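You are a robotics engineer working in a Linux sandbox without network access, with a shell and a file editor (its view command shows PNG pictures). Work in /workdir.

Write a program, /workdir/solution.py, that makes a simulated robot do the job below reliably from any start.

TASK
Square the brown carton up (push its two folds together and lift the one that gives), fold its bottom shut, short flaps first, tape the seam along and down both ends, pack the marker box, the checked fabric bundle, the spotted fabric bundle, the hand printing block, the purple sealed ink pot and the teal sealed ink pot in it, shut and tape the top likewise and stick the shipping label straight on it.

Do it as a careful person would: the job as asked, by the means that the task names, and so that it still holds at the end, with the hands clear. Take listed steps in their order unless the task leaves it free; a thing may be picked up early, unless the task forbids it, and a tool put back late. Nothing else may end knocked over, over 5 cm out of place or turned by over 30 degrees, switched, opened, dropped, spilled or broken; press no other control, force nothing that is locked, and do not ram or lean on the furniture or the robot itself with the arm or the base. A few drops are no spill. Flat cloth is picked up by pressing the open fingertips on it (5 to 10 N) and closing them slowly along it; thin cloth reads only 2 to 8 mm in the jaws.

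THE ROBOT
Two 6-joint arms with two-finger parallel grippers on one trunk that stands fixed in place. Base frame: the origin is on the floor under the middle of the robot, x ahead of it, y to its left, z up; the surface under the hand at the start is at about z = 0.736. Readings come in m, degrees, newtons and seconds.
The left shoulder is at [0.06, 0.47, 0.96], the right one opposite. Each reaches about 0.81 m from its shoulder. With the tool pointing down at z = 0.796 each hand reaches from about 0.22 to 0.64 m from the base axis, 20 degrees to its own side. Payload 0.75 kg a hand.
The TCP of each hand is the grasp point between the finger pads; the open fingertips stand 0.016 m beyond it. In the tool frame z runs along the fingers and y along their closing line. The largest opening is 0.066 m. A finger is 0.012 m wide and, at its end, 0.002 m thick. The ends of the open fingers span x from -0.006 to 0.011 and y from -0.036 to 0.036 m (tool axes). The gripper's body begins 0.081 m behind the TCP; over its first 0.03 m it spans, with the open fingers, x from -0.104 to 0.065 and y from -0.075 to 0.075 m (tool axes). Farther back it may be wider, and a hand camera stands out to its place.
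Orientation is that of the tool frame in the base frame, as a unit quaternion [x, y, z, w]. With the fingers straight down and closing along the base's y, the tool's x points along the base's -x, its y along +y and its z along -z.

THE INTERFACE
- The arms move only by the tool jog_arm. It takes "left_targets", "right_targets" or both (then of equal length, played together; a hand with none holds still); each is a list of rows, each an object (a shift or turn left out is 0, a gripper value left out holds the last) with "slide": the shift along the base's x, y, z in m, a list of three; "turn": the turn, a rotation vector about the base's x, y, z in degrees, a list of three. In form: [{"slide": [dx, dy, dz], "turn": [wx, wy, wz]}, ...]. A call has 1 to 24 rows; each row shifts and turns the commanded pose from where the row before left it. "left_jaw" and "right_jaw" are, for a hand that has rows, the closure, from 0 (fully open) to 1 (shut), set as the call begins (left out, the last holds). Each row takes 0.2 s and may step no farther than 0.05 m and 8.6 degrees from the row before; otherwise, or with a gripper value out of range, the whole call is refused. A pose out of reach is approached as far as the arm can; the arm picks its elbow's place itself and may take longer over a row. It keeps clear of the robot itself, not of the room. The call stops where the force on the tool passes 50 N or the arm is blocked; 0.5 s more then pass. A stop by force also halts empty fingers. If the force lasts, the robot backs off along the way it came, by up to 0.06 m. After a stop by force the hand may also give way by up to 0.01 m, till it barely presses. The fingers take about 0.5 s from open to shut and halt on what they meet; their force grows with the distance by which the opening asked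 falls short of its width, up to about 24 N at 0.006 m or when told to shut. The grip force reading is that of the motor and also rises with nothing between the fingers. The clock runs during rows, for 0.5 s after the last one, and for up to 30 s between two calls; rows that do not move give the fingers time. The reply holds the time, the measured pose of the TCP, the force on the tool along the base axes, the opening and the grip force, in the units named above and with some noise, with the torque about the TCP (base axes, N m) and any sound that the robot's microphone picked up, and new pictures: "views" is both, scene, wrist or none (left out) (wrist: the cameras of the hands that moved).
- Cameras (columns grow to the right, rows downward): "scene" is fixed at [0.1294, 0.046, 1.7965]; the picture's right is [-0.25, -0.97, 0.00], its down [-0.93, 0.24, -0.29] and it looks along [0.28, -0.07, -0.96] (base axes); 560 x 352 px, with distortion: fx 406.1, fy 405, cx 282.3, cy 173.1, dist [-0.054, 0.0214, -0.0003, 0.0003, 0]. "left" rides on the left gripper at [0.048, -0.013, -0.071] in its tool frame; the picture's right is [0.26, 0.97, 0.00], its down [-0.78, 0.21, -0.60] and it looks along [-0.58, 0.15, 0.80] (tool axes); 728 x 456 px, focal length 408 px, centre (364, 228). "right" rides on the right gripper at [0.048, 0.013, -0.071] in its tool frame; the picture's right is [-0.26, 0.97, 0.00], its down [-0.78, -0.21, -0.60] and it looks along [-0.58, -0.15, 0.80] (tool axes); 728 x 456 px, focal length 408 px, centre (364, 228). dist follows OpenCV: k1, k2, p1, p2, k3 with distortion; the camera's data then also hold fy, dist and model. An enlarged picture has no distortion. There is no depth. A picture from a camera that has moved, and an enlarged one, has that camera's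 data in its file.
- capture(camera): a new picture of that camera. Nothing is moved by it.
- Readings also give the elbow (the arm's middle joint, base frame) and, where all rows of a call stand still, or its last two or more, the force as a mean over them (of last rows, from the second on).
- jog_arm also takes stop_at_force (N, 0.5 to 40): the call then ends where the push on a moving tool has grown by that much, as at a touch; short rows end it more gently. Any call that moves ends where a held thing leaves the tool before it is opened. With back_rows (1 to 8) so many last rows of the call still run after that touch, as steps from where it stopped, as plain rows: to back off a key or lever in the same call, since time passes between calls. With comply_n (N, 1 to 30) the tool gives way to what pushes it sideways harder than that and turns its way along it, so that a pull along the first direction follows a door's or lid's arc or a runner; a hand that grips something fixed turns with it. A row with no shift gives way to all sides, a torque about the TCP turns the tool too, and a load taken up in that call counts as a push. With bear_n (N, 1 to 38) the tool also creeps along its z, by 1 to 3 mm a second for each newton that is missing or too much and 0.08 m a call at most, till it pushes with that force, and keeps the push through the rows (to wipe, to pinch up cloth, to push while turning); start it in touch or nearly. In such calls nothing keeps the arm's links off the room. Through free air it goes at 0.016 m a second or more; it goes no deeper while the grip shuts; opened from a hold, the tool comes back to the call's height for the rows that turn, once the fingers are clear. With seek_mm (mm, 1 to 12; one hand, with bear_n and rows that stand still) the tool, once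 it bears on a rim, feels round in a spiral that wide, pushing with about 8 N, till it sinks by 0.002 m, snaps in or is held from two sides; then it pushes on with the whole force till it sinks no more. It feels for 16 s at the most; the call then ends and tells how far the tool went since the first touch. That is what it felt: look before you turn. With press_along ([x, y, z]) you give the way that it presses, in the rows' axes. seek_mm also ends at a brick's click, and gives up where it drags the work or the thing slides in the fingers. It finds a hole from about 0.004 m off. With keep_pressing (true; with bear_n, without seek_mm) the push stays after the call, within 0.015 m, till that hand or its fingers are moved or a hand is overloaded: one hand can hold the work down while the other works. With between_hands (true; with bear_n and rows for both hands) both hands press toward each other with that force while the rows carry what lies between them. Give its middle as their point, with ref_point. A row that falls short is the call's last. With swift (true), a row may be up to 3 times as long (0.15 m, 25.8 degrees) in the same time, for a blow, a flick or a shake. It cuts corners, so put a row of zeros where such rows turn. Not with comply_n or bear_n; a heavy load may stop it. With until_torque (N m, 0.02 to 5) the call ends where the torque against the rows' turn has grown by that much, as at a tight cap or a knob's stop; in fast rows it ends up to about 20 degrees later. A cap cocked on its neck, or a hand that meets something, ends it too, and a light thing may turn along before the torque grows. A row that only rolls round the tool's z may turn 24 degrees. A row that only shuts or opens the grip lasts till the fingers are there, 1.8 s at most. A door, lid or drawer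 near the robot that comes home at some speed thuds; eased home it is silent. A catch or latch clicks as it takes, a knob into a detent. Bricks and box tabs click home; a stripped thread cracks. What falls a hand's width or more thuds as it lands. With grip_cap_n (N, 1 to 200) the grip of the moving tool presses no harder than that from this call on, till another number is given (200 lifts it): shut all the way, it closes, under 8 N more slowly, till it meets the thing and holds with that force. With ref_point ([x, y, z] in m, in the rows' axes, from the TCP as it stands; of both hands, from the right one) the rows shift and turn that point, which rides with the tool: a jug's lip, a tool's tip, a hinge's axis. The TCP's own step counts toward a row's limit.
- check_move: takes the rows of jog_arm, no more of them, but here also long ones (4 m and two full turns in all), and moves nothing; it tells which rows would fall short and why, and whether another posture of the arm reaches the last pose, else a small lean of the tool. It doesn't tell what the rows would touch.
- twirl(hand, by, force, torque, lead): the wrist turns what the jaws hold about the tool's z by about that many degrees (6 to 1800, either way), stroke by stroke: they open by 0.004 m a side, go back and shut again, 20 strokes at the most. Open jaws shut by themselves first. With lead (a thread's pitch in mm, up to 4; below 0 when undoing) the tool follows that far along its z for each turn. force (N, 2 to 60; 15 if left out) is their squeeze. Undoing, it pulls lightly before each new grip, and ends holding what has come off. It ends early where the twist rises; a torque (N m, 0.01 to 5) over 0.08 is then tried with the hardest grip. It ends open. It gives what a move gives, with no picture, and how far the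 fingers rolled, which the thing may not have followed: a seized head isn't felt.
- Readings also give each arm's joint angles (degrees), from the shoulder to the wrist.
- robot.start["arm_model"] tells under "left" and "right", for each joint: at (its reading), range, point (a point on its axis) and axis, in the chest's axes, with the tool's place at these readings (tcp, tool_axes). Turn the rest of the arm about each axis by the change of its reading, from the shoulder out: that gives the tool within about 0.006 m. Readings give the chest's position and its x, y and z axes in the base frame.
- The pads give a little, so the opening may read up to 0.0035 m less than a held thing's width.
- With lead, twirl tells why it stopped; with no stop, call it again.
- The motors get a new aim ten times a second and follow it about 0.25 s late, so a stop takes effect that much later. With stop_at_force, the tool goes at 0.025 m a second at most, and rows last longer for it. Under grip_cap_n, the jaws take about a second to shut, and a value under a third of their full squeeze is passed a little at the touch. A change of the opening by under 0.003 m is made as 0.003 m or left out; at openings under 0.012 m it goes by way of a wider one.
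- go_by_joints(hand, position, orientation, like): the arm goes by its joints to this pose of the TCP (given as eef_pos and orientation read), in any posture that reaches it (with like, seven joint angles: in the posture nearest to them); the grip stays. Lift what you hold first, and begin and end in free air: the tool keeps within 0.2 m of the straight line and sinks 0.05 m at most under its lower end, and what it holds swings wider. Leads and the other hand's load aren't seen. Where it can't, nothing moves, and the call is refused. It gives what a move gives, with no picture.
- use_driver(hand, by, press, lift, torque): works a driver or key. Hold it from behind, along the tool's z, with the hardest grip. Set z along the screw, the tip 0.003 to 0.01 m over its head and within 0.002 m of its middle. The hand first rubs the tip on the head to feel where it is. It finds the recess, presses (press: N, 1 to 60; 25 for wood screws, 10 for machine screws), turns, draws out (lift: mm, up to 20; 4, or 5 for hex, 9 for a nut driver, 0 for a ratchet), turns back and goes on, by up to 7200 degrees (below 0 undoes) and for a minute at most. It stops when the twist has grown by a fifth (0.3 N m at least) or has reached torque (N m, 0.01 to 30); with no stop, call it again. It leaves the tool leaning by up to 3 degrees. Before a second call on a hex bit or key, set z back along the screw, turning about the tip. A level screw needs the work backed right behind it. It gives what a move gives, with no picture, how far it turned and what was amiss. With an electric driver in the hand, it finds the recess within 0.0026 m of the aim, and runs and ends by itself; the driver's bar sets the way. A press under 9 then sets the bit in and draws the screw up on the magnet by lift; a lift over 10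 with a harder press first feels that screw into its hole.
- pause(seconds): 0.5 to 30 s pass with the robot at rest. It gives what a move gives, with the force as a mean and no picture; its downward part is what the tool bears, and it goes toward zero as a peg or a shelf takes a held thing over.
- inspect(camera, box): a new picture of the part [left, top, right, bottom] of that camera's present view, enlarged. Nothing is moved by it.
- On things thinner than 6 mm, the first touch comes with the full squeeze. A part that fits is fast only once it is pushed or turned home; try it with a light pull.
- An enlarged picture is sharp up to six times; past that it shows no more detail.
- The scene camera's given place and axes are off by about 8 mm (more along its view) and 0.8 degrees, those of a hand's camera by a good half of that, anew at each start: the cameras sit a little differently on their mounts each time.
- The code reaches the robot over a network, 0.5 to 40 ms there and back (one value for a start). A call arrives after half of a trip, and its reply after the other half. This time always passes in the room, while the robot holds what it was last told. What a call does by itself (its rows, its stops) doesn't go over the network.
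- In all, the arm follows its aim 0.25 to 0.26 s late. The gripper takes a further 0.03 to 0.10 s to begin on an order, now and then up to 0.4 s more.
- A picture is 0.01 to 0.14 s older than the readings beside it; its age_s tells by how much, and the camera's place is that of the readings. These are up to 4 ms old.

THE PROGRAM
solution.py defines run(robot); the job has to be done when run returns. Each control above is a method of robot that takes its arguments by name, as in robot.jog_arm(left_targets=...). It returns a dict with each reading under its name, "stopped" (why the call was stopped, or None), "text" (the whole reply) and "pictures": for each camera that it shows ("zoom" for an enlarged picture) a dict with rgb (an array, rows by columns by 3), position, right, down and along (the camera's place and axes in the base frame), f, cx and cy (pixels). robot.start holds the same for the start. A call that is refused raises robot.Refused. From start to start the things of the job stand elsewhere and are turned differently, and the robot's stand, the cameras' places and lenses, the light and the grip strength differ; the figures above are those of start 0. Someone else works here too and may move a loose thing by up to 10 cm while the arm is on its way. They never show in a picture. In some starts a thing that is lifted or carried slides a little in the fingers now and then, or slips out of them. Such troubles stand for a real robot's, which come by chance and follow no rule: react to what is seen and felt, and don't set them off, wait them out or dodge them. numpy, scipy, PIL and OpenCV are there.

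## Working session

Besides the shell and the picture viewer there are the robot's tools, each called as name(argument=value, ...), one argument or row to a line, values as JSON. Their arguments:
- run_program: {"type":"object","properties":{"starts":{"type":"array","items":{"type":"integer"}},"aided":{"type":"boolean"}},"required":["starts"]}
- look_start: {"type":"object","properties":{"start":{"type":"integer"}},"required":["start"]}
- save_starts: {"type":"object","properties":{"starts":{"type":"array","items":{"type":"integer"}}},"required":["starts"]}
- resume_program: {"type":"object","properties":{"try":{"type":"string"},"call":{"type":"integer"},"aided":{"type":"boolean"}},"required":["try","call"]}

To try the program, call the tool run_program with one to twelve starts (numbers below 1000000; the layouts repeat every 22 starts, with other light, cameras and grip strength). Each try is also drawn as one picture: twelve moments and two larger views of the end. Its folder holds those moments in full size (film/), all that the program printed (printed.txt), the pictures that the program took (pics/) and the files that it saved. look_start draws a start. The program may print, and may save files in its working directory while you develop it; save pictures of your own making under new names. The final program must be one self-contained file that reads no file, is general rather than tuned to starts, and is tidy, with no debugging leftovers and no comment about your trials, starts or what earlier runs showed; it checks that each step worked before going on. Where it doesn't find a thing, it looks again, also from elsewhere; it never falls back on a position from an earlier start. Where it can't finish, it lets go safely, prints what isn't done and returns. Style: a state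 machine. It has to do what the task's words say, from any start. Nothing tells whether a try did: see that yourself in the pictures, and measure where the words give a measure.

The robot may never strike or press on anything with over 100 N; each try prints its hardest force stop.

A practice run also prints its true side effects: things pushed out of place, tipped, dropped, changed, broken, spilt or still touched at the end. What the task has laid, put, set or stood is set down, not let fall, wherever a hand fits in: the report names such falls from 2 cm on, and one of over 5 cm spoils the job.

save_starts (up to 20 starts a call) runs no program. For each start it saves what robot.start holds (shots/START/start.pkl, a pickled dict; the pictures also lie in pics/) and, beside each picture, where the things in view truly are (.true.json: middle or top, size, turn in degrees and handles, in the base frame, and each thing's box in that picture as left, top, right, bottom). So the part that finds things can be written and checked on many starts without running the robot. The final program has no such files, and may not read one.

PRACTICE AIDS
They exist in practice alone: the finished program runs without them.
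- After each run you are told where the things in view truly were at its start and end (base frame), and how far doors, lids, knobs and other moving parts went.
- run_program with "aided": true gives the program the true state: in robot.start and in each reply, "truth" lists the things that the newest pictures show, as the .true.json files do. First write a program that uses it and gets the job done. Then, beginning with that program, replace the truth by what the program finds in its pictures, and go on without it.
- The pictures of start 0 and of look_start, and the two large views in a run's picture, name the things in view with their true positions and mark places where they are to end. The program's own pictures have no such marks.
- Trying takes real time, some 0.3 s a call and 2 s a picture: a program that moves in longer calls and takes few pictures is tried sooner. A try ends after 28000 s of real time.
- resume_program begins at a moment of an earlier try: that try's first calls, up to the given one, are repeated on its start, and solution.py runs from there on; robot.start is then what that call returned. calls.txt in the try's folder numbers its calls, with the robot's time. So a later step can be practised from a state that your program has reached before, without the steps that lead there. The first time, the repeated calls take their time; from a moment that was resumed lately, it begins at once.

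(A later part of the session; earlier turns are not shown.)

run_program(
  starts=[100,1005,58,1037,21,78,90,86,81,37,53,32],
  aided=true,
)

```text
start 100: the program ran to its end; ended at 234 s after 174 calls; force stops 0; side effects: none; picture: runs/171_start100/film.png
truly, at the start (base frame, m): brown carton middle [0.443, 0.05, 0.737], turned -95.0 degrees; marker box middle [0.66, 0.323, 0.745], turned -117.0 degrees; brown carton inside top [0.399, 0.054, 0.823], turned -95.0 degrees; checked fabric bundle middle [0.37, 0.404, 0.751], turned -99.0 degrees; spotted fabric bundle middle [0.518, 0.383, 0.751], turned -104.0 degrees; hand printing block middle [0.563, 0.268, 0.756], turned -95.0 degrees; sealed ink pot middle [0.333, 0.282, 0.755], turned -96.0 degrees; sealed ink pot middle [0.442, 0.253, 0.755], turned -49.0 degrees; shipping label middle [0.4, -0.496, 0.81], turned -99.0 degrees; brown carton back bottom flap middle [0.335, -0.111, 0.746], turned to 0.0 degrees (shut 90.0, open 0.0); brown carton front bottom flap middle [0.35, 0.058, 0.737], turned to 0.0 degrees (shut 90.0, open 0.0); brown carton back wall middle [0.428, -0.119, 0.746], turned to 178.0 degrees (shut 90.0, open 0.0); brown carton left bottom flap middle [0.357, 0.093, 0.744], turned to 0.0 degrees (shut 90.0, open 0.0); brown carton left wall middle [0.446, 0.085, 0.744], turned to 2.0 degrees (shut 90.0, open 0.0); brown carton back top flap middle [0.521, -0.128, 0.746], turned to 0.0 degrees (shut 90.0, open 0.0); tissue paper pack middle [0.565, 0.552, 0.75], turned -88.0 degrees
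truly, at the end (base frame, m): brown carton middle [0.304, -0.046, 0.871], turned -94.0 degrees; marker box middle [0.66, 0.323, 0.745], turned -117.0 degrees; brown carton inside top [0.39, -0.052, 0.916], turned -94.0 degrees; checked fabric bundle middle [0.37, 0.404, 0.751], turned -99.0 degrees; spotted fabric bundle middle [0.518, 0.383, 0.751], turned -104.0 degrees; hand printing block middle [0.563, 0.268, 0.756], turned -95.0 degrees; sealed ink pot middle [0.333, 0.282, 0.755], turned -96.0 degrees; sealed ink pot middle [0.442, 0.253, 0.755], turned -49.0 degrees; shipping label middle [0.4, -0.496, 0.81], turned -99.0 degrees; label feeder middle [0.426, -0.5, 0.772], turned -99.0 degrees; brown carton right bottom flap middle [0.382, -0.172, 0.961], turned to -1.3 degrees (shut 90.0, open 0.0); brown carton right wall middle [0.383, -0.171, 0.871], turned to 91.7 degrees (shut 90.0, open 0.0)
truly, parts that move: brown carton back bottom flap turns from 90 (shut) to 0 (open) degrees: 0 at the start, -9.3 to 0 on the way, -1.4 at the end; brown carton front bottom flap turns from 90 (shut) to 0 (open) degrees: 0 at the start, -1.2 to 1.4 on the way, -0.1 at the end; brown carton back wall turns from 90 (shut) to 0 (open) degrees: 178 at the start, 45 to 178 on the way, 88.3 at the end; brown carton left bottom flap turns from 90 (shut) to 0 (open) degrees: 0 at the start, 0 to 13.7 on the way, 1.4 at the end; brown carton left wall turns from 90 (shut) to 0 (open) degrees: 2 at the start, 2 to 135 on the way, 91.7 at the end; brown carton back top flap turns from 90 (shut) to 0 (open) degrees: 0 at the start, -0.7 to 0.5 on the way, 0.4 at the end; brown carton front top flap turns from 90 (shut) to 0 (open) degrees: 0 at the start, 0 to 0 on the way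, 0 at the end; brown carton right wall turns from 90 (shut) to 0 (open) degrees: 2 at the start, 2 to 135 on the way, 91.7 at the end

start 1005: the program ran to its end; ended at 298 s after 218 calls; force stops 0; side effects: none; picture: runs/171_start1005/film.png
truly, at the start (base frame, m): brown carton middle [0.468, 0.003, 0.737], turned -96.0 degrees; marker box middle [0.664, 0.209, 0.745], turned -100.0 degrees; brown carton inside top [0.423, 0.007, 0.823], turned -96.0 degrees; checked fabric bundle middle [0.417, 0.299, 0.751], turned -91.0 degrees; spotted fabric bundle middle [0.561, 0.285, 0.751], turned -91.0 degrees; hand printing block middle [0.561, 0.184, 0.756], turned -88.0 degrees; sealed ink pot middle [0.382, 0.202, 0.755], turned -76.0 degrees; sealed ink pot middle [0.472, 0.193, 0.755], turned -76.0 degrees; shipping label middle [0.41, -0.534, 0.81], turned -96.0 degrees; brown carton front bottom flap middle [0.374, 0.012, 0.737], turned to 0.0 degrees (shut 90.0, open 0.0); brown carton back bottom flap middle [0.358, -0.157, 0.747], turned to 0.0 degrees (shut 90.0, open 0.0); brown carton left bottom flap middle [0.382, 0.046, 0.744], turned to 0.0 degrees (shut 90.0, open 0.0); brown carton left wall middle [0.471, 0.038, 0.744], turned to 2.0 degrees (shut 90.0, open 0.0); brown carton back wall middle [0.451, -0.166, 0.747], turned to 178.0 degrees (shut 90.0, open 0.0); brown carton left top flap middle [0.561, 0.029, 0.744], turned to 0.0 degrees (shut 90.0, open 0.0); brown carton front top flap middle [0.561, -0.007, 0.737], turned to 0.0 degrees (shut 90.0, open 0.0)
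truly, at the end (base frame, m): brown carton middle [0.299, -0.046, 0.871], turned -94.0 degrees; marker box middle [0.664, 0.209, 0.745], turned -100.0 degrees; brown carton inside top [0.385, -0.053, 0.916], turned -94.0 degrees; checked fabric bundle middle [0.417, 0.299, 0.751], turned -91.0 degrees; spotted fabric bundle middle [0.561, 0.285, 0.751], turned -91.0 degrees; hand printing block middle [0.561, 0.184, 0.756], turned -88.0 degrees; sealed ink pot middle [0.382, 0.202, 0.755], turned -76.0 degrees; sealed ink pot middle [0.472, 0.193, 0.755], turned -76.0 degrees; shipping label middle [0.41, -0.534, 0.81], turned -96.0 degrees; label feeder middle [0.436, -0.537, 0.772], turned -96.0 degrees; brown carton right bottom flap middle [0.376, -0.172, 0.961], turned to -0.7 degrees (shut 90.0, open 0.0); brown carton right wall middle [0.377, -0.171, 0.871], turned to 92.1 degrees (shut 90.0, open 0.0); red tape gun middle [0.458, -0.385, 0.764], turned -2.0 degrees
truly, parts that move: brown carton front bottom flap turns from 90 (shut) to 0 (open) degrees: 0 at the start, -1.2 to 0.3 on the way, 0.1 at the end; brown carton back bottom flap turns from 90 (shut) to 0 (open) degrees: 0 at the start, -8.1 to 3.2 on the way, -1.5 at the end; brown carton left bottom flap turns from 90 (shut) to 0 (open) degrees: 0 at the start, 0 to 13.1 on the way, 1.4 at the end; brown carton left wall turns from 90 (shut) to 0 (open) degrees: 2 at the start, 2 to 135 on the way, 92.1 at the end; brown carton back wall turns from 90 (shut) to 0 (open) degrees: 178 at the start, 45 to 178 on the way, 87.9 at the end; brown carton left top flap turns from 90 (shut) to 0 (open) degrees: 0 at the start, -1.2 to 0.2 on the way, -1.2 at the end; brown carton front top flap turns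 from 90 (shut) to 0 (open) degrees: 0 at the start, 0 to 1.4 on the way, 1.3 at the end; brown carton back top flap turns from 90 (shut) to 0 (open) degrees: 0 at the start, -0.7 to 2.2 on the way, 0.5 at the end

start 58: the program ran to its end; ended at 295 s after 212 calls; force stops 0; side effects: none; picture: runs/171_start58/film.png
truly, at the start (base frame, m): marker box middle [0.598, 0.288, 0.74], turned -90.0 degrees; brown carton inside top [0.35, 0.047, 0.819], turned -79.0 degrees; checked fabric bundle middle [0.323, 0.401, 0.746], turned -91.0 degrees; spotted fabric bundle middle [0.456, 0.374, 0.746], turned -105.0 degrees; hand printing block middle [0.506, 0.279, 0.752], turned -73.0 degrees; sealed ink pot middle [0.312, 0.257, 0.751], turned -92.0 degrees; sealed ink pot middle [0.402, 0.264, 0.751], turned -65.0 degrees; shipping label middle [0.498, -0.502, 0.805], turned -89.0 degrees; brown carton back bottom flap middle [0.334, -0.129, 0.742], turned to 0.0 degrees (shut 90.0, open 0.0); brown carton back wall middle [0.426, -0.112, 0.742], turned to 178.0 degrees (shut 90.0, open 0.0); brown carton front bottom flap middle [0.302, 0.038, 0.732], turned to 0.0 degrees (shut 90.0, open 0.0); brown carton left bottom flap middle [0.299, 0.073, 0.739], turned to 0.0 degrees (shut 90.0, open 0.0); brown carton left wall middle [0.387, 0.09, 0.739], turned to 2.0 degrees (shut 90.0, open 0.0); brown carton back top flap middle [0.518, -0.094, 0.742], turned to 0.0 degrees (shut 90.0, open 0.0); brown carton front top flap middle [0.486, 0.073, 0.732], turned to 0.0 degrees (shut 90.0, open 0.0); brown carton left top flap middle [0.476, 0.107, 0.739], turned to 0.0 degrees (shut 90.0, open 0.0)
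truly, at the end (base frame, m): brown carton middle [0.297, -0.052, 0.867], turned -93.0 degrees; marker box middle [0.598, 0.288, 0.74], turned -90.0 degrees; brown carton inside top [0.384, -0.057, 0.911], turned -93.0 degrees; checked fabric bundle middle [0.323, 0.401, 0.746], turned -91.0 degrees; spotted fabric bundle middle [0.456, 0.374, 0.746], turned -105.0 degrees; hand printing block middle [0.506, 0.279, 0.752], turned -73.0 degrees; sealed ink pot middle [0.312, 0.257, 0.751], turned -92.0 degrees; sealed ink pot middle [0.402, 0.264, 0.751], turned -65.0 degrees; shipping label middle [0.498, -0.502, 0.805], turned -89.0 degrees; brown carton right bottom flap middle [0.378, -0.174, 0.957], turned to -1.2 degrees (shut 90.0, open 0.0); brown carton right wall middle [0.378, -0.173, 0.867], turned to 93.5 degrees (shut 90.0, open 0.0); label feeder middle [0.524, -0.501, 0.768], turned -89.0 degrees
truly, parts that move: brown carton back bottom flap turns from 90 (shut) to 0 (open) degrees: 0 at the start, -8.1 to 0.8 on the way, 0.4 at the end; brown carton back wall turns from 90 (shut) to 0 (open) degrees: 178 at the start, 45 to 178 on the way, 86.5 at the end; brown carton front bottom flap turns from 90 (shut) to 0 (open) degrees: 0 at the start, -0.8 to 2.8 on the way, 0.5 at the end; brown carton left bottom flap turns from 90 (shut) to 0 (open) degrees: 0 at the start, 0 to 12 on the way, 1.5 at the end; brown carton left wall turns from 90 (shut) to 0 (open) degrees: 2 at the start, 2 to 135 on the way, 93.5 at the end; brown carton back top flap turns from 90 (shut) to 0 (open) degrees: 0 at the start, -0.7 to 0.5 on the way, 0.5 at the end; brown carton front top flap turns from 90 (shut) to 0 (open) degrees: 0 at the start, 0 to 0 on the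 way, 0 at the end; brown carton left top flap turns from 90 (shut) to 0 (open) degrees: 0 at the start, -1.2 to 0.2 on the way, -1.2 at the end

start 1037: the program ran to its end; ended at 1072 s after 711 calls; force stops 0; side effects: kit carton front top is still touched; kit carton left top is still touched; picture: runs/171_start1037/film.png
truly, at the start (base frame, m): brown carton middle [0.456, 0.062, 0.742], turned -102.0 degrees; marker box middle [0.657, 0.293, 0.751], turned -104.0 degrees; brown carton inside top [0.412, 0.071, 0.829], turned -102.0 degrees; checked fabric bundle middle [0.325, 0.412, 0.757], turned -70.0 degrees; spotted fabric bundle middle [0.51, 0.44, 0.757], turned -100.0 degrees; hand printing block middle [0.497, 0.31, 0.762], turned -96.0 degrees; sealed ink pot middle [0.335, 0.31, 0.761], turned -51.0 degrees; sealed ink pot middle [0.427, 0.311, 0.761], turned -79.0 degrees; shipping label middle [0.462, -0.485, 0.816], turned -81.0 degrees; brown carton left bottom flap middle [0.375, 0.115, 0.749], turned to 0.0 degrees (shut 90.0, open 0.0); brown carton back bottom flap middle [0.33, -0.085, 0.752], turned to 0.0 degrees (shut 90.0, open 0.0); brown carton left wall middle [0.463, 0.097, 0.749], turned to 2.0 degrees (shut 90.0, open 0.0); brown carton front bottom flap middle [0.364, 0.081, 0.742], turned to 0.0 degrees (shut 90.0, open 0.0); brown carton back wall middle [0.421, -0.104, 0.752], turned to 178.0 degrees (shut 90.0, open 0.0); brown carton left top flap middle [0.551, 0.078, 0.749], turned to 0.0 degrees (shut 90.0, open 0.0); brown carton front top flap middle [0.548, 0.043, 0.742], turned to 0.0 degrees (shut 90.0, open 0.0)
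truly, at the end (base frame, m): brown carton middle [0.468, 0.007, 0.793], turned -87.0 degrees; marker box middle [0.421, -0.048, 0.758], turned -87.0 degrees; brown carton inside top [0.382, 0.002, 0.748], turned -87.0 degrees; checked fabric bundle middle [0.413, 0.062, 0.764], turned -179.0 degrees; spotted fabric bundle middle [0.339, 0.07, 0.764], turned -174.0 degrees; hand printing block middle [0.349, -0.074, 0.769], turned -91.0 degrees; sealed ink pot middle [0.343, -0.017, 0.766], turned -74.0 degrees; sealed ink pot middle [0.42, -0.04, 0.788], turned -113.0 degrees; shipping label middle [0.462, -0.485, 0.816], turned -81.0 degrees; brown carton left top flap middle [0.377, 0.081, 0.842], turned to 87.6 degrees (shut 90.0, open 0.0); brown carton front top flap middle [0.438, 0.005, 0.874], turned to 44.7 degrees (shut 90.0, open 0.0); brown carton left wall middle [0.375, 0.125, 0.793], turned to 90.3 degrees (shut 90.0, open 0.0); brown carton left bottom flap middle [0.377, 0.081, 0.746], turned to 89.7 degrees (shut 90.0, open 0.0); brown carton front bottom flap middle [0.425, 0.004, 0.742], turned to 90.0 degrees (shut 90.0, open 0.0); brown carton right top flap middle [0.386, -0.076, 0.842], turned to 87.3 degrees (shut 90.0, open 0.0); brown carton back bottom flap middle [0.338, 0.001, 0.742], turned to 90.0 degrees (shut 90.0, open 0.0)
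truly, parts that move: brown carton left bottom flap turns from 90 (shut) to 0 (open) degrees: 0 at the start, -6.2 to 91.2 on the way, 89.7 at the end; brown carton back bottom flap turns from 90 (shut) to 0 (open) degrees: 0 at the start, -11.7 to 90.3 on the way, 90 at the end; brown carton left wall turns from 90 (shut) to 0 (open) degrees: 2 at the start, 2 to 127.2 on the way, 90.3 at the end; brown carton front bottom flap turns from 90 (shut) to 0 (open) degrees: 0 at the start, -4.7 to 90.3 on the way, 90 at the end; brown carton back wall turns from 90 (shut) to 0 (open) degrees: 178 at the start, 52.8 to 178 on the way, 89.9 at the end; brown carton left top flap turns from 90 (shut) to 0 (open) degrees: 0 at the start, -1.4 to 87.6 on the way, 87.6 at the end; brown carton front top flap turns from 90 (shut) to 0 (open) degrees: 0 at the start, -13.2 to 44.7 on the way, 44.7 at the end; brown carton back top flap turns from 90 (shut) to 0 (open) degrees: 0 at the start, -19.2 to 0 on the way, -4.9 at the end

start 21: the program ran to its end; ended at 233 s after 165 calls; force stops 0; side effects: kit carton back is still touched; kit carton back bottom is still touched; kit carton left bottom is still touched; picture: runs/171_start21/film.png
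truly, at the start (base frame, m): brown carton middle [0.445, 0.079, 0.737], turned -88.0 degrees; marker box middle [0.613, 0.309, 0.745], turned -92.0 degrees; brown carton inside top [0.4, 0.078, 0.824], turned -88.0 degrees; checked fabric bundle middle [0.356, 0.367, 0.751], turned -83.0 degrees; spotted fabric bundle middle [0.501, 0.371, 0.751], turned -83.0 degrees; hand printing block middle [0.514, 0.271, 0.757], turned -80.0 degrees; sealed ink pot middle [0.334, 0.266, 0.756], turned -68.0 degrees; sealed ink pot middle [0.424, 0.269, 0.756], turned -68.0 degrees; shipping label middle [0.455, -0.461, 0.81], turned -88.0 degrees; brown carton back bottom flap middle [0.356, -0.093, 0.747], turned to 0.0 degrees (shut 90.0, open 0.0); brown carton front bottom flap middle [0.351, 0.077, 0.737], turned to 0.0 degrees (shut 90.0, open 0.0); brown carton left wall middle [0.444, 0.114, 0.744], turned to 2.0 degrees (shut 90.0, open 0.0); brown carton left bottom flap middle [0.354, 0.112, 0.744], turned to 0.0 degrees (shut 90.0, open 0.0); brown carton back wall middle [0.449, -0.091, 0.747], turned to 178.0 degrees (shut 90.0, open 0.0); brown carton left top flap middle [0.533, 0.117, 0.744], turned to 0.0 degrees (shut 90.0, open 0.0); brown carton front top flap middle [0.538, 0.082, 0.737], turned to 0.0 degrees (shut 90.0, open 0.0)
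truly, at the end (base frame, m): brown carton middle [0.313, -0.025, 0.874], turned -94.0 degrees; marker box middle [0.613, 0.309, 0.745], turned -92.0 degrees; brown carton inside top [0.399, -0.031, 0.919], turned -94.0 degrees; checked fabric bundle middle [0.356, 0.367, 0.751], turned -83.0 degrees; spotted fabric bundle middle [0.501, 0.371, 0.751], turned -83.0 degrees; hand printing block middle [0.514, 0.271, 0.757], turned -80.0 degrees; sealed ink pot middle [0.334, 0.266, 0.756], turned -68.0 degrees; sealed ink pot middle [0.424, 0.269, 0.756], turned -68.0 degrees; shipping label middle [0.455, -0.461, 0.81], turned -88.0 degrees; brown carton left bottom flap middle [0.404, 0.045, 0.917], turned to 92.3 degrees (shut 90.0, open 0.0); brown carton back bottom flap middle [0.455, -0.04, 0.955], turned to 45.0 degrees (shut 90.0, open 0.0); brown carton back wall middle [0.485, -0.044, 0.874], turned to 92.1 degrees (shut 90.0, open 0.0); brown carton left wall middle [0.408, 0.087, 0.871], turned to 87.9 degrees (shut 90.0, open 0.0); brown carton right bottom flap middle [0.395, -0.112, 0.924], turned to 88.7 degrees (shut 90.0, open 0.0); brown carton left top flap middle [0.408, 0.086, 0.782], turned to -1.2 degrees (shut 90.0, open 0.0); brown carton right wall middle [0.39, -0.156, 0.877], turned to 87.9 degrees (shut 90.0, open 0.0)
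truly, parts that move: brown carton back bottom flap turns from 90 (shut) to 0 (open) degrees: 0 at the start, -11.1 to 45 on the way, 45 at the end; brown carton front bottom flap turns from 90 (shut) to 0 (open) degrees: 0 at the start, -0.1 to 2.9 on the way, -0.1 at the end; brown carton left wall turns from 90 (shut) to 0 (open) degrees: 2 at the start, 2 to 135 on the way, 87.9 at the end; brown carton left bottom flap turns from 90 (shut) to 0 (open) degrees: 0 at the start, 0 to 92.3 on the way, 92.3 at the end; brown carton back wall turns from 90 (shut) to 0 (open) degrees: 178 at the start, 45 to 178 on the way, 92.1 at the end; brown carton left top flap turns from 90 (shut) to 0 (open) degrees: 0 at the start, -1.2 to 0.2 on the way, -1.2 at the end; brown carton front top flap turns from 90 (shut) to 0 (open) degrees: 0 at the start, 0 to 0 on the way, 0 at the end; brown carton back top flap turns from 90 (shut) to 0 (open) degrees: 0 at the start, -0.7 to 1.8 on the way, 1.5 at the end

start 78: the program ran to its end; ended at 230 s after 169 calls; force stops 0; side effects: none; picture: runs/171_start78/film.png
truly, at the start (base frame, m): brown carton middle [0.443, 0.05, 0.737], turned -95.0 degrees; marker box middle [0.66, 0.324, 0.745], turned -117.0 degrees; brown carton inside top [0.399, 0.054, 0.823], turned -95.0 degrees; checked fabric bundle middle [0.37, 0.404, 0.751], turned -99.0 degrees; spotted fabric bundle middle [0.518, 0.383, 0.751], turned -104.0 degrees; hand printing block middle [0.563, 0.268, 0.756], turned -95.0 degrees; sealed ink pot middle [0.333, 0.282, 0.755], turned -96.0 degrees; sealed ink pot middle [0.442, 0.253, 0.755], turned -49.0 degrees; shipping label middle [0.4, -0.496, 0.81], turned -99.0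 degrees; brown carton back bottom flap middle [0.335, -0.111, 0.746], turned to 0.0 degrees (shut 90.0, open 0.0); brown carton back wall middle [0.428, -0.119, 0.746], turned to 178.0 degrees (shut 90.0, open 0.0); brown carton front bottom flap middle [0.35, 0.058, 0.737], turned to 0.0 degrees (shut 90.0, open 0.0); brown carton left bottom flap middle [0.357, 0.093, 0.744], turned to 0.0 degrees (shut 90.0, open 0.0); brown carton left wall middle [0.446, 0.085, 0.744], turned to 2.0 degrees (shut 90.0, open 0.0); brown carton back top flap middle [0.521, -0.128, 0.746], turned to 0.0 degrees (shut 90.0, open 0.0); brown carton front top flap middle [0.537, 0.042, 0.737], turned to 0.0 degrees (shut 90.0, open 0.0)
truly, at the end (base frame, m): brown carton middle [0.304, -0.069, 0.871], turned -93.0 degrees; marker box middle [0.66, 0.324, 0.745], turned -117.0 degrees; brown carton inside top [0.391, -0.073, 0.916], turned -93.0 degrees; checked fabric bundle middle [0.37, 0.404, 0.751], turned -99.0 degrees; spotted fabric bundle middle [0.518, 0.383, 0.751], turned -104.0 degrees; hand printing block middle [0.563, 0.268, 0.756], turned -95.0 degrees; sealed ink pot middle [0.333, 0.282, 0.755], turned -96.0 degrees; sealed ink pot middle [0.442, 0.253, 0.755], turned -49.0 degrees; shipping label middle [0.4, -0.496, 0.81], turned -99.0 degrees; label feeder middle [0.426, -0.5, 0.772], turned -99.0 degrees; brown carton right bottom flap middle [0.384, -0.182, 0.961], turned to -0.3 degrees (shut 90.0, open 0.0); brown carton right wall middle [0.384, -0.182, 0.871], turned to 98.8 degrees (shut 90.0, open 0.0)
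truly, parts that move: brown carton back bottom flap turns from 90 (shut) to 0 (open) degrees: 0 at the start, -10.7 to 0 on the way, -2.7 at the end; brown carton back wall turns from 90 (shut) to 0 (open) degrees: 178 at the start, 45 to 178 on the way, 81.2 at the end; brown carton front bottom flap turns from 90 (shut) to 0 (open) degrees: 0 at the start, -0.6 to 1.8 on the way, 0.1 at the end; brown carton left bottom flap turns from 90 (shut) to 0 (open) degrees: 0 at the start, 0 to 14.1 on the way, 1.4 at the end; brown carton left wall turns from 90 (shut) to 0 (open) degrees: 2 at the start, 2 to 135 on the way, 98.8 at the end; brown carton back top flap turns from 90 (shut) to 0 (open) degrees: 0 at the start, -0.6 to 0.2 on the way, 0.1 at the end; brown carton front top flap turns from 90 (shut) to 0 (open) degrees: 0 at the start, 0 to 0 on the way, 0 at the end; brown carton right wall turns from 90 (shut) to 0 (open) degrees: 2 at the start, 2 to 135 on the way, 98.8 at the end

start 90: the program ran to its end; ended at 237 s after 169 calls; force stops 0; side effects: none; picture: runs/171_start90/film.png
truly, at the start (base frame, m): brown carton middle [0.464, 0.062, 0.736], turned -87.0 degrees; marker box middle [0.626, 0.296, 0.744], turned -91.0 degrees; brown carton inside top [0.419, 0.06, 0.823], turned -87.0 degrees; checked fabric bundle middle [0.368, 0.347, 0.75], turned -82.0 degrees; spotted fabric bundle middle [0.513, 0.355, 0.75], turned -82.0 degrees; hand printing block middle [0.528, 0.256, 0.756], turned -79.0 degrees; sealed ink pot middle [0.348, 0.246, 0.755], turned -67.0 degrees; sealed ink pot middle [0.438, 0.251, 0.755], turned -67.0 degrees; shipping label middle [0.489, -0.477, 0.809], turned -87.0 degrees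; brown carton back bottom flap middle [0.379, -0.113, 0.746], turned to 0.0 degrees (shut 90.0, open 0.0); brown carton back wall middle [0.473, -0.108, 0.746], turned to 178.0 degrees (shut 90.0, open 0.0); brown carton front bottom flap middle [0.37, 0.057, 0.736], turned to 0.0 degrees (shut 90.0, open 0.0); brown carton left bottom flap middle [0.372, 0.092, 0.743], turned to 0.0 degrees (shut 90.0, open 0.0); brown carton left wall middle [0.462, 0.097, 0.743], turned to 2.0 degrees (shut 90.0, open 0.0); brown carton back top flap middle [0.567, -0.102, 0.746], turned to 0.0 degrees (shut 90.0, open 0.0); brown carton front top flap middle [0.557, 0.067, 0.736], turned to 0.0 degrees (shut 90.0, open 0.0)
truly, at the end (base frame, m): brown carton middle [0.307, -0.049, 0.871], turned -94.0 degrees; marker box middle [0.626, 0.296, 0.744], turned -91.0 degrees; brown carton inside top [0.393, -0.055, 0.915], turned -94.0 degrees; checked fabric bundle middle [0.368, 0.347, 0.75], turned -82.0 degrees; spotted fabric bundle middle [0.513, 0.355, 0.75], turned -82.0 degrees; hand printing block middle [0.528, 0.256, 0.756], turned -79.0 degrees; sealed ink pot middle [0.348, 0.246, 0.755], turned -67.0 degrees; sealed ink pot middle [0.438, 0.251, 0.755], turned -67.0 degrees; shipping label middle [0.489, -0.477, 0.809], turned -87.0 degrees; brown carton right bottom flap middle [0.384, -0.175, 0.961], turned to -1.2 degrees (shut 90.0, open 0.0); label feeder middle [0.515, -0.476, 0.772], turned -87.0 degrees; brown carton right wall middle [0.384, -0.174, 0.871], turned to 91.9 degrees (shut 90.0, open 0.0)
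truly, parts that move: brown carton back bottom flap turns from 90 (shut) to 0 (open) degrees: 0 at the start, -8.5 to 0.1 on the way, -1.8 at the end; brown carton back wall turns from 90 (shut) to 0 (open) degrees: 178 at the start, 45 to 178 on the way, 88.1 at the end; brown carton front bottom flap turns from 90 (shut) to 0 (open) degrees: 0 at the start, -1.4 to 0.9 on the way, -0.2 at the end; brown carton left bottom flap turns from 90 (shut) to 0 (open) degrees: 0 at the start, 0 to 14.3 on the way, 1.4 at the end; brown carton left wall turns from 90 (shut) to 0 (open) degrees: 2 at the start, 2 to 135 on the way, 91.9 at the end; brown carton back top flap turns from 90 (shut) to 0 (open) degrees: 0 at the start, -0.7 to 1.1 on the way, 1.1 at the end; brown carton front top flap turns from 90 (shut) to 0 (open) degrees: 0 at the start, 0 to 0 on the way, 0 at the end; brown carton right bottom flap turns from 90 (shut) to 0 (open) degrees: -0 at the start, -1.2 to -0 on the way, -1.2 at the end

start 86: the program ran to its end; ended at 290 s after 206 calls; force stops 0; side effects: kit carton left bottom is still touched; kit carton back bottom is still touched; picture: runs/171_start86/film.png
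truly, at the start (base frame, m): brown carton middle [0.464, 0.014, 0.743], turned -95.0 degrees; marker box middle [0.657, 0.224, 0.751], turned -99.0 degrees; brown carton inside top [0.42, 0.017, 0.83], turned -95.0 degrees; checked fabric bundle middle [0.408, 0.309, 0.757], turned -90.0 degrees; spotted fabric bundle middle [0.552, 0.298, 0.757], turned -90.0 degrees; hand printing block middle [0.554, 0.197, 0.763], turned -87.0 degrees; sealed ink pot middle [0.375, 0.211, 0.762], turned -75.0 degrees; sealed ink pot middle [0.465, 0.204, 0.762], turned -75.0 degrees; shipping label middle [0.416, -0.524, 0.817], turned -95.0 degrees; brown carton back bottom flap middle [0.357, -0.148, 0.753], turned to 0.0 degrees (shut 90.0, open 0.0); brown carton back wall middle [0.451, -0.156, 0.753], turned to 178.0 degrees (shut 90.0, open 0.0); brown carton front bottom flap middle [0.371, 0.021, 0.743], turned to 0.0 degrees (shut 90.0, open 0.0); brown carton left bottom flap middle [0.378, 0.056, 0.75], turned to 0.0 degrees (shut 90.0, open 0.0); brown carton left wall middle [0.467, 0.049, 0.75], turned to 2.0 degrees (shut 90.0, open 0.0); brown carton back top flap middle [0.544, -0.163, 0.753], turned to 0.0 degrees (shut 90.0, open 0.0); brown carton front top flap middle [0.558, 0.006, 0.743], turned to 0.0 degrees (shut 90.0, open 0.0)
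truly, at the end (base frame, m): brown carton middle [0.31, -0.034, 0.878], turned -94.0 degrees; marker box middle [0.657, 0.224, 0.751], turned -99.0 degrees; brown carton inside top [0.397, -0.041, 0.923], turned -94.0 degrees; checked fabric bundle middle [0.408, 0.309, 0.757], turned -90.0 degrees; spotted fabric bundle middle [0.552, 0.298, 0.757], turned -90.0 degrees; hand printing block middle [0.554, 0.197, 0.763], turned -87.0 degrees; sealed ink pot middle [0.375, 0.211, 0.762], turned -75.0 degrees; sealed ink pot middle [0.465, 0.204, 0.762], turned -75.0 degrees; shipping label middle [0.416, -0.524, 0.817], turned -95.0 degrees; brown carton left bottom flap middle [0.404, 0.039, 0.926], turned to 87.9 degrees (shut 90.0, open 0.0); brown carton back bottom flap middle [0.455, -0.042, 0.961], turned to 41.9 degrees (shut 90.0, open 0.0); brown carton back wall middle [0.483, -0.044, 0.878], turned to 88.9 degrees (shut 90.0, open 0.0); brown carton left wall middle [0.406, 0.082, 0.878], turned to 91.1 degrees (shut 90.0, open 0.0); brown carton right bottom flap middle [0.39, -0.118, 0.928], turned to 85.3 degrees (shut 90.0, open 0.0); brown carton left top flap middle [0.406, 0.083, 0.788], turned to -1.2 degrees (shut 90.0, open 0.0); brown carton back top flap middle [0.483, -0.044, 0.784], turned to 0.7 degrees (shut 90.0, open 0.0)
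truly, parts that move: brown carton back bottom flap turns from 90 (shut) to 0 (open) degrees: 0 at the start, -9.1 to 41.9 on the way, 41.9 at the end; brown carton back wall turns from 90 (shut) to 0 (open) degrees: 178 at the start, 45 to 178 on the way, 88.9 at the end; brown carton front bottom flap turns from 90 (shut) to 0 (open) degrees: 0 at the start, -1.8 to 1.5 on the way, -1.4 at the end; brown carton left bottom flap turns from 90 (shut) to 0 (open) degrees: 0 at the start, 0 to 90.8 on the way, 87.9 at the end; brown carton left wall turns from 90 (shut) to 0 (open) degrees: 2 at the start, 2 to 135 on the way, 91.1 at the end; brown carton back top flap turns from 90 (shut) to 0 (open) degrees: 0 at the start, -0.7 to 0.8 on the way, 0.7 at the end; brown carton front top flap turns from 90 (shut) to 0 (open) degrees: 0 at the start, 0 to 0 on the way, 0 at the end; brown carton right top flap turns from 90 (shut) to 0 (open) degrees: -0 at the start, -0 to 1.1 on the way, 1 at the end

start 81: the program ran to its end; ended at 241 s after 173 calls; force stops 0; side effects: kit carton back is still touched; kit carton back bottom is still touched; kit carton left bottom is still touched; picture: runs/171_start81/film.png
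truly, at the start (base frame, m): brown carton middle [0.468, 0.003, 0.737], turned -96.0 degrees; marker box middle [0.664, 0.209, 0.745], turned -100.0 degrees; brown carton inside top [0.423, 0.007, 0.823], turned -96.0 degrees; checked fabric bundle middle [0.417, 0.299, 0.751], turned -91.0 degrees; spotted fabric bundle middle [0.561, 0.285, 0.751], turned -91.0 degrees; hand printing block middle [0.561, 0.184, 0.756], turned -88.0 degrees; sealed ink pot middle [0.382, 0.202, 0.755], turned -76.0 degrees; sealed ink pot middle [0.472, 0.193, 0.755], turned -76.0 degrees; shipping label middle [0.41, -0.534, 0.81], turned -96.0 degrees; brown carton front bottom flap middle [0.374, 0.012, 0.737], turned to 0.0 degrees (shut 90.0, open 0.0); brown carton back bottom flap middle [0.358, -0.157, 0.747], turned to 0.0 degrees (shut 90.0, open 0.0); brown carton left bottom flap middle [0.382, 0.046, 0.744], turned to 0.0 degrees (shut 90.0, open 0.0); brown carton back wall middle [0.451, -0.166, 0.747], turned to 178.0 degrees (shut 90.0, open 0.0); brown carton left wall middle [0.471, 0.038, 0.744], turned to 2.0 degrees (shut 90.0, open 0.0); brown carton left top flap middle [0.561, 0.029, 0.744], turned to 0.0 degrees (shut 90.0, open 0.0); brown carton front top flap middle [0.561, -0.007, 0.737], turned to 0.0 degrees (shut 90.0, open 0.0)
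truly, at the end (base frame, m): brown carton middle [0.303, -0.029, 0.872], turned -96.0 degrees; marker box middle [0.664, 0.209, 0.745], turned -100.0 degrees; brown carton inside top [0.39, -0.038, 0.916], turned -96.0 degrees; checked fabric bundle middle [0.417, 0.299, 0.751], turned -91.0 degrees; spotted fabric bundle middle [0.561, 0.285, 0.751], turned -91.0 degrees; hand printing block middle [0.561, 0.184, 0.756], turned -88.0 degrees; sealed ink pot middle [0.382, 0.202, 0.755], turned -76.0 degrees; sealed ink pot middle [0.472, 0.193, 0.755], turned -76.0 degrees; shipping label middle [0.41, -0.534, 0.81], turned -96.0 degrees; brown carton left bottom flap middle [0.396, 0.038, 0.92], turned to 87.7 degrees (shut 90.0, open 0.0); brown carton back bottom flap middle [0.446, -0.049, 0.954], turned to 43.0 degrees (shut 90.0, open 0.0); brown carton left wall middle [0.402, 0.08, 0.871], turned to 88.4 degrees (shut 90.0, open 0.0); brown carton back wall middle [0.476, -0.052, 0.872], turned to 91.6 degrees (shut 90.0, open 0.0); brown carton right bottom flap middle [0.382, -0.119, 0.92], turned to 88.3 degrees (shut 90.0, open 0.0); brown carton left top flap middle [0.402, 0.081, 0.782], turned to -1.1 degrees (shut 90.0, open 0.0); brown carton back top flap middle [0.474, -0.052, 0.778], turned to 2.3 degrees (shut 90.0, open 0.0)
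truly, parts that move: brown carton front bottom flap turns from 90 (shut) to 0 (open) degrees: 0 at the start, -0.6 to 1.6 on the way, -0.6 at the end; brown carton back bottom flap turns from 90 (shut) to 0 (open) degrees: 0 at the start, -8.8 to 43 on the way, 43 at the end; brown carton left bottom flap turns from 90 (shut) to 0 (open) degrees: 0 at the start, 0 to 92 on the way, 87.7 at the end; brown carton back wall turns from 90 (shut) to 0 (open) degrees: 178 at the start, 45 to 178 on the way, 91.6 at the end; brown carton left wall turns from 90 (shut) to 0 (open) degrees: 2 at the start, 2 to 135 on the way, 88.4 at the end; brown carton left top flap turns from 90 (shut) to 0 (open) degrees: 0 at the start, -1.1 to 0.3 on the way, -1.1 at the end; brown carton front top flap turns from 90 (shut) to 0 (open) degrees: 0 at the start, 0 to 0 on the way, 0 at the end; brown carton back top flap turns from 90 (shut) to 0 (open) degrees: 0 at the start, -0.6 to 2.3 on the way, 2.3 at the end

start 37: the program ran to its end; ended at 231 s after 156 calls; force stops 0; side effects: kit carton back is still touched; kit carton back bottom is still touched; kit carton left bottom is still touched; picture: runs/171_start37/film.png
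truly, at the start (base frame, m): brown carton middle [0.468, 0.003, 0.737], turned -96.0 degrees; marker box middle [0.664, 0.209, 0.745], turned -100.0 degrees; brown carton inside top [0.423, 0.007, 0.823], turned -96.0 degrees; checked fabric bundle middle [0.417, 0.299, 0.751], turned -91.0 degrees; spotted fabric bundle middle [0.561, 0.285, 0.751], turned -91.0 degrees; hand printing block middle [0.561, 0.184, 0.756], turned -88.0 degrees; sealed ink pot middle [0.382, 0.202, 0.755], turned -76.0 degrees; sealed ink pot middle [0.472, 0.193, 0.755], turned -76.0 degrees; shipping label middle [0.41, -0.534, 0.81], turned -96.0 degrees; brown carton left bottom flap middle [0.382, 0.046, 0.744], turned to 0.0 degrees (shut 90.0, open 0.0); brown carton left wall middle [0.471, 0.038, 0.744], turned to 2.0 degrees (shut 90.0, open 0.0); brown carton back bottom flap middle [0.358, -0.157, 0.747], turned to 0.0 degrees (shut 90.0, open 0.0); brown carton front bottom flap middle [0.374, 0.012, 0.737], turned to 0.0 degrees (shut 90.0, open 0.0); brown carton left top flap middle [0.561, 0.029, 0.744], turned to 0.0 degrees (shut 90.0, open 0.0); brown carton back wall middle [0.451, -0.166, 0.747], turned to 178.0 degrees (shut 90.0, open 0.0); brown carton front top flap middle [0.561, -0.007, 0.737], turned to 0.0 degrees (shut 90.0, open 0.0)
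truly, at the end (base frame, m): brown carton middle [0.304, -0.033, 0.873], turned -94.0 degrees; marker box middle [0.664, 0.209, 0.745], turned -100.0 degrees; brown carton inside top [0.391, -0.039, 0.917], turned -94.0 degrees; checked fabric bundle middle [0.417, 0.299, 0.751], turned -91.0 degrees; spotted fabric bundle middle [0.561, 0.285, 0.751], turned -91.0 degrees; hand printing block middle [0.561, 0.184, 0.756], turned -88.0 degrees; sealed ink pot middle [0.382, 0.202, 0.755], turned -76.0 degrees; sealed ink pot middle [0.472, 0.193, 0.755], turned -76.0 degrees; shipping label middle [0.41, -0.534, 0.81], turned -96.0 degrees; brown carton left bottom flap middle [0.396, 0.039, 0.917], turned to 91.9 degrees (shut 90.0, open 0.0); brown carton back bottom flap middle [0.449, -0.044, 0.956], turned to 41.7 degrees (shut 90.0, open 0.0); brown carton back wall middle [0.477, -0.047, 0.873], turned to 90.6 degrees (shut 90.0, open 0.0); brown carton left wall middle [0.4, 0.081, 0.871], turned to 89.4 degrees (shut 90.0, open 0.0); brown carton right bottom flap middle [0.385, -0.118, 0.923], turned to 87.1 degrees (shut 90.0, open 0.0); brown carton left top flap middle [0.4, 0.081, 0.781], turned to -1.4 degrees (shut 90.0, open 0.0); brown carton back top flap middle [0.476, -0.048, 0.779], turned to 1.1 degrees (shut 90.0, open 0.0)
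truly, parts that move: brown carton left bottom flap turns from 90 (shut) to 0 (open) degrees: 0 at the start, -0.1 to 91.9 on the way, 91.9 at the end; brown carton left wall turns from 90 (shut) to 0 (open) degrees: 2 at the start, 2 to 135 on the way, 89.4 at the end; brown carton back bottom flap turns from 90 (shut) to 0 (open) degrees: 0 at the start, -11.4 to 41.7 on the way, 41.7 at the end; brown carton front bottom flap turns from 90 (shut) to 0 (open) degrees: 0 at the start, -0.9 to 2.2 on the way, -0.9 at the end; brown carton left top flap turns from 90 (shut) to 0 (open) degrees: 0 at the start, -1.4 to 0 on the way, -1.4 at the end; brown carton back wall turns from 90 (shut) to 0 (open) degrees: 178 at the start, 45 to 178 on the way, 90.6 at the end; brown carton front top flap turns from 90 (shut) to 0 (open) degrees: 0 at the start, 0 to 0 on the way, 0 at the end; brown carton back top flap turns from 90 (shut) to 0 (open) degrees: 0 at the start, -0.6 to 1.2 on the way, 1.1 at the end

start 53: the program ran to its end; ended at 258 s after 181 calls; force stops 0; side effects: kit carton back is still touched; kit carton back bottom is still touched; kit carton left bottom is still touched; picture: runs/171_start53/film.png
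truly, at the start (base frame, m): brown carton middle [0.428, 0.06, 0.734], turned -74.0 degrees; marker box middle [0.641, 0.184, 0.742], turned -106.0 degrees; brown carton inside top [0.385, 0.047, 0.821], turned -74.0 degrees; checked fabric bundle middle [0.391, 0.367, 0.748], turned -77.0 degrees; spotted fabric bundle middle [0.526, 0.357, 0.748], turned -89.0 degrees; hand printing block middle [0.56, 0.285, 0.754], turned -92.0 degrees; sealed ink pot middle [0.359, 0.244, 0.753], turned -59.0 degrees; sealed ink pot middle [0.433, 0.259, 0.753], turned -68.0 degrees; shipping label middle [0.428, -0.524, 0.807], turned -76.0 degrees; brown carton back bottom flap middle [0.386, -0.129, 0.744], turned to 0.0 degrees (shut 90.0, open 0.0); brown carton left wall middle [0.418, 0.094, 0.741], turned to 2.0 degrees (shut 90.0, open 0.0); brown carton left top flap middle [0.505, 0.119, 0.741], turned to 0.0 degrees (shut 90.0, open 0.0); brown carton left bottom flap middle [0.332, 0.068, 0.741], turned to 0.0 degrees (shut 90.0, open 0.0); brown carton back wall middle [0.476, -0.103, 0.744], turned to 178.0 degrees (shut 90.0, open 0.0); brown carton front bottom flap middle [0.338, 0.034, 0.734], turned to 0.0 degrees (shut 90.0, open 0.0); brown carton front top flap middle [0.518, 0.087, 0.734], turned to 0.0 degrees (shut 90.0, open 0.0)
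truly, at the end (base frame, m): brown carton middle [0.309, -0.019, 0.869], turned -95.0 degrees; marker box middle [0.637, 0.184, 0.742], turned -109.0 degrees; brown carton inside top [0.395, -0.027, 0.914], turned -95.0 degrees; checked fabric bundle middle [0.391, 0.367, 0.748], turned -77.0 degrees; spotted fabric bundle middle [0.526, 0.357, 0.748], turned -89.0 degrees; hand printing block middle [0.56, 0.285, 0.754], turned -92.0 degrees; sealed ink pot middle [0.366, 0.252, 0.753], turned -55.0 degrees; sealed ink pot middle [0.433, 0.259, 0.753], turned -68.0 degrees; shipping label middle [0.428, -0.524, 0.807], turned -76.0 degrees; brown carton left bottom flap middle [0.402, 0.05, 0.914], turned to 91.6 degrees (shut 90.0, open 0.0); brown carton back bottom flap middle [0.451, -0.035, 0.951], turned to 44.9 degrees (shut 90.0, open 0.0); brown carton back wall middle [0.482, -0.038, 0.869], turned to 91.1 degrees (shut 90.0, open 0.0); brown carton left wall middle [0.406, 0.093, 0.869], turned to 88.9 degrees (shut 90.0, open 0.0); brown carton right bottom flap middle [0.389, -0.107, 0.918], turned to 87.9 degrees (shut 90.0, open 0.0); brown carton left top flap middle [0.406, 0.093, 0.779], turned to -1.2 degrees (shut 90.0, open 0.0); brown carton back top flap middle [0.481, -0.038, 0.776], turned to 1.2 degrees (shut 90.0, open 0.0)
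truly, parts that move: brown carton back bottom flap turns from 90 (shut) to 0 (open) degrees: 0 at the start, -11.7 to 44.9 on the way, 44.9 at the end; brown carton left wall turns from 90 (shut) to 0 (open) degrees: 2 at the start, 2 to 135 on the way, 88.9 at the end; brown carton left top flap turns from 90 (shut) to 0 (open) degrees: 0 at the start, -1.2 to 0 on the way, -1.2 at the end; brown carton left bottom flap turns from 90 (shut) to 0 (open) degrees: 0 at the start, 0 to 92.8 on the way, 91.6 at the end; brown carton back wall turns from 90 (shut) to 0 (open) degrees: 178 at the start, 45 to 178 on the way, 91.1 at the end; brown carton front bottom flap turns from 90 (shut) to 0 (open) degrees: 0 at the start, -0.5 to 2.9 on the way, -0.5 at the end; brown carton front top flap turns from 90 (shut) to 0 (open) degrees: 0 at the start, 0 to 0 on the way, 0 at the end; brown carton back top flap turns from 90 (shut) to 0 (open) degrees: 0 at the start, -0.9 to 1.2 on the way, 1.2 at the end

start 32: the program ran to its end; ended at 260 s after 182 calls; force stops 0; side effects: kit carton back is still touched; kit carton back bottom is still touched; kit carton left bottom is still touched; picture: runs/171_start32/film.png
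truly, at the start (base frame, m): brown carton middle [0.443, 0.031, 0.739], turned -107.0 degrees; marker box middle [0.637, 0.218, 0.747], turned -102.0 degrees; brown carton inside top [0.4, 0.044, 0.826], turned -107.0 degrees; checked fabric bundle middle [0.402, 0.354, 0.753], turned -82.0 degrees; spotted fabric bundle middle [0.523, 0.313, 0.753], turned -118.0 degrees; hand printing block middle [0.521, 0.216, 0.759], turned -76.0 degrees; sealed ink pot middle [0.352, 0.238, 0.758], turned -95.0 degrees; sealed ink pot middle [0.438, 0.216, 0.758], turned -79.0 degrees; shipping label middle [0.402, -0.558, 0.812], turned -87.0 degrees; brown carton back bottom flap middle [0.304, -0.105, 0.749], turned to 0.0 degrees (shut 90.0, open 0.0); brown carton left bottom flap middle [0.367, 0.09, 0.746], turned to 0.0 degrees (shut 90.0, open 0.0); brown carton back wall middle [0.394, -0.132, 0.749], turned to 178.0 degrees (shut 90.0, open 0.0); brown carton front bottom flap middle [0.353, 0.058, 0.739], turned to 0.0 degrees (shut 90.0, open 0.0); brown carton left wall middle [0.453, 0.064, 0.746], turned to 2.0 degrees (shut 90.0, open 0.0); brown carton back top flap middle [0.484, -0.159, 0.749], turned to 0.0 degrees (shut 90.0, open 0.0); brown carton left top flap middle [0.539, 0.039, 0.746], turned to 0.0 degrees (shut 90.0, open 0.0)
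truly, at the end (base frame, m): brown carton middle [0.304, -0.025, 0.874], turned -95.0 degrees; marker box middle [0.637, 0.218, 0.747], turned -102.0 degrees; brown carton inside top [0.391, -0.033, 0.918], turned -95.0 degrees; checked fabric bundle middle [0.402, 0.354, 0.753], turned -82.0 degrees; spotted fabric bundle middle [0.523, 0.313, 0.753], turned -118.0 degrees; hand printing block middle [0.521, 0.216, 0.759], turned -76.0 degrees; sealed ink pot middle [0.352, 0.238, 0.758], turned -95.0 degrees; sealed ink pot middle [0.438, 0.216, 0.758], turned -79.0 degrees; shipping label middle [0.402, -0.558, 0.812], turned -87.0 degrees; brown carton left bottom flap middle [0.397, 0.042, 0.919], turned to 91.8 degrees (shut 90.0, open 0.0); brown carton back bottom flap middle [0.446, -0.044, 0.955], turned to 45.1 degrees (shut 90.0, open 0.0); brown carton back wall middle [0.477, -0.047, 0.874], turned to 91.9 degrees (shut 90.0, open 0.0); brown carton left wall middle [0.402, 0.085, 0.874], turned to 88.1 degrees (shut 90.0, open 0.0); brown carton right bottom flap middle [0.385, -0.114, 0.922], turned to 88.6 degrees (shut 90.0, open 0.0); brown carton left top flap middle [0.402, 0.086, 0.784], turned to -1.3 degrees (shut 90.0, open 0.0); brown carton back top flap middle [0.476, -0.047, 0.78], turned to 1.6 degrees (shut 90.0, open 0.0)
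truly, parts that move: brown carton back bottom flap turns from 90 (shut) to 0 (open) degrees: 0 at the start, -10.6 to 45.1 on the way, 45.1 at the end; brown carton left bottom flap turns from 90 (shut) to 0 (open) degrees: 0 at the start, 0 to 91.9 on the way, 91.8 at the end; brown carton back wall turns from 90 (shut) to 0 (open) degrees: 178 at the start, 45 to 178 on the way, 91.9 at the end; brown carton front bottom flap turns from 90 (shut) to 0 (open) degrees: 0 at the start, -1.1 to 1.5 on the way, -1.1 at the end; brown carton left wall turns from 90 (shut) to 0 (open) degrees: 2 at the start, 2 to 135 on the way, 88.1 at the end; brown carton back top flap turns from 90 (shut) to 0 (open) degrees: 0 at the start, -0.7 to 1.6 on the way, 1.6 at the end; brown carton left top flap turns from 90 (shut) to 0 (open) degrees: 0 at the start, -1.3 to 0.3 on the way, -1.3 at the end; brown carton front top flap turns from 90 (shut) to 0 (open) degrees: 0 at the start, 0 to 0 on the way, 0 at the end
```

```bash
cd /workdir; for d in runs/171_start*; do echo "-- ${d##*start} $(sed -n '/crease_walls/,$p' $d/dev.txt | grep -oE 'th [0-9]+/[0-9A-Za-z]+|bend .*|^[a-z_]+: .*|^       [a-z].*' | tr '\n' ' ' | tr -s ' ')"; done
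```

```text
-- 100 th 85/85 bend | bb-3 lb14 w98.4 y1 | bb-3 lb6 w134.4 y-2 | lb5 w135.0 y-3 fold_left: the left hand does not hold the flap th 91/92 brace: the carton is not as it should be th 91/92 brace: the carton is not as it should be th 91/92 brace: the carton is not as it should be th 91/92 brace: the carton is not as it should be 
-- 1005 th 81/82 bend | lb13 w106.2 y-0 | lb6 w128.0 y-3 | lb4 w135.0 y-3 fold_left: the left hand does not hold the flap th 90/92 brace: the carton is not as it should be th 89/92 brace: the carton is not as it should be th 89/92 brace: the carton is not as it should be th 89/92 brace: the carton is not as it should be 
-- 1037 crease_walls: the left hand does not hold the flap review_flaps: a pose was out of reach th 26/None th 21/25 th 85/86 bend | lb12 w86.0 y-1 | lb41 w85.6 y-1 | lb72 w87.2 y-1 th 86/87 fold_right: the left hand does not hold the flap rb82 lb87 bb29 th 90/90 th 90/None th 90/90 th 90/90 th 90/None th 90/None th 90/90 th 90/None th 90/90 th 90/None th 90/None th 90/None th 90/None th 90/None th 90/None th 90/None th 90/None th 90/None bend | lt10 w90.1 y-0 | lt35 w90.1 y-0 | lt68 w90.1 y-0 th 87/90 lt88 ft45 rt87 
-- 21 th 88/88 bend | bb-3 lb14 w88.3 y-0 | bb-3 lb46 w88.1 y-0 | bb-3 lb82 w88.0 y-1 th 88/88 lb92 bb45 rb89 
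-- 32 th 86/84 bend | bb-3 lb12 w83.3 y2 | bb-3 lb43 w86.0 y2 | bb-3 lb81 w87.6 y2 th 90/88 lb92 bb45 rb89 
-- 37 th 90/88 bend | bb-3 lb12 w88.6 y-0 | bb-3 lb42 w88.5 y-0 | bb-3 lb79 w88.0 y-0 th 89/88 lb92 bb42 rb87 
-- 53 th 90/90 bend | bb-3 lb12 w89.5 y-0 | bb-3 lb41 w89.5 y-0 | bb-3 lb82 w89.3 y-0 th 88/88 lb92 bb45 rb88 
-- 58 th 83/83 bend | bb-3 lb10 w101.5 y-0 | bb-3 lb7 w128.9 y-2 | lb5 w135.0 y-2 fold_left: the left hand does not hold the flap th 85/90 bend | lb6 w90.3 y1 | lb10 w113.4 y-1 | lb3 w135.0 y-2 fold_left: the left hand does not hold the flap th 91/94 brace: the carton is not as it should be th 90/94 brace: the carton is not as it should be th 90/94 brace: the carton is not as it should be 
-- 78 th 87/87 bend | bb-3 lb13 w97.6 y1 | bb-6 lb14 w119.6 y-2 | bb-4 lb7 w135.0 y-2 fold_left: the left hand does not hold the flap th 97/99 brace: the carton is not as it should be th 97/99 brace: the carton is not as it should be th 97/99 brace: the carton is not as it should be th 97/99 brace: the carton is not as it should be 
-- 81 th 90/88 bend | lb11 w87.0 y1 | lb34 w88.4 y1 | lb73 w89.3 y1 th 90/88 lb88 bb43 rb88 
-- 86 th 88/88 bend | bb-3 lb13 w88.1 y1 | lb46 w88.6 y1 | lb80 w88.8 y1 th 87/88 lb88 bb42 rb85 
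-- 90 th 87/87 bend | lb13 w94.8 y-1 | bb-4 lb14 w115.4 y-3 | bb-3 lb6 w135.0 y-3 fold_left: the left flap does not shut th 91/92 brace: the carton is not as it should be th 90/92 brace: the carton is not as it should be th 91/92 brace: the carton is not as it should be th 91/92 brace: the carton is not as it should be 
```

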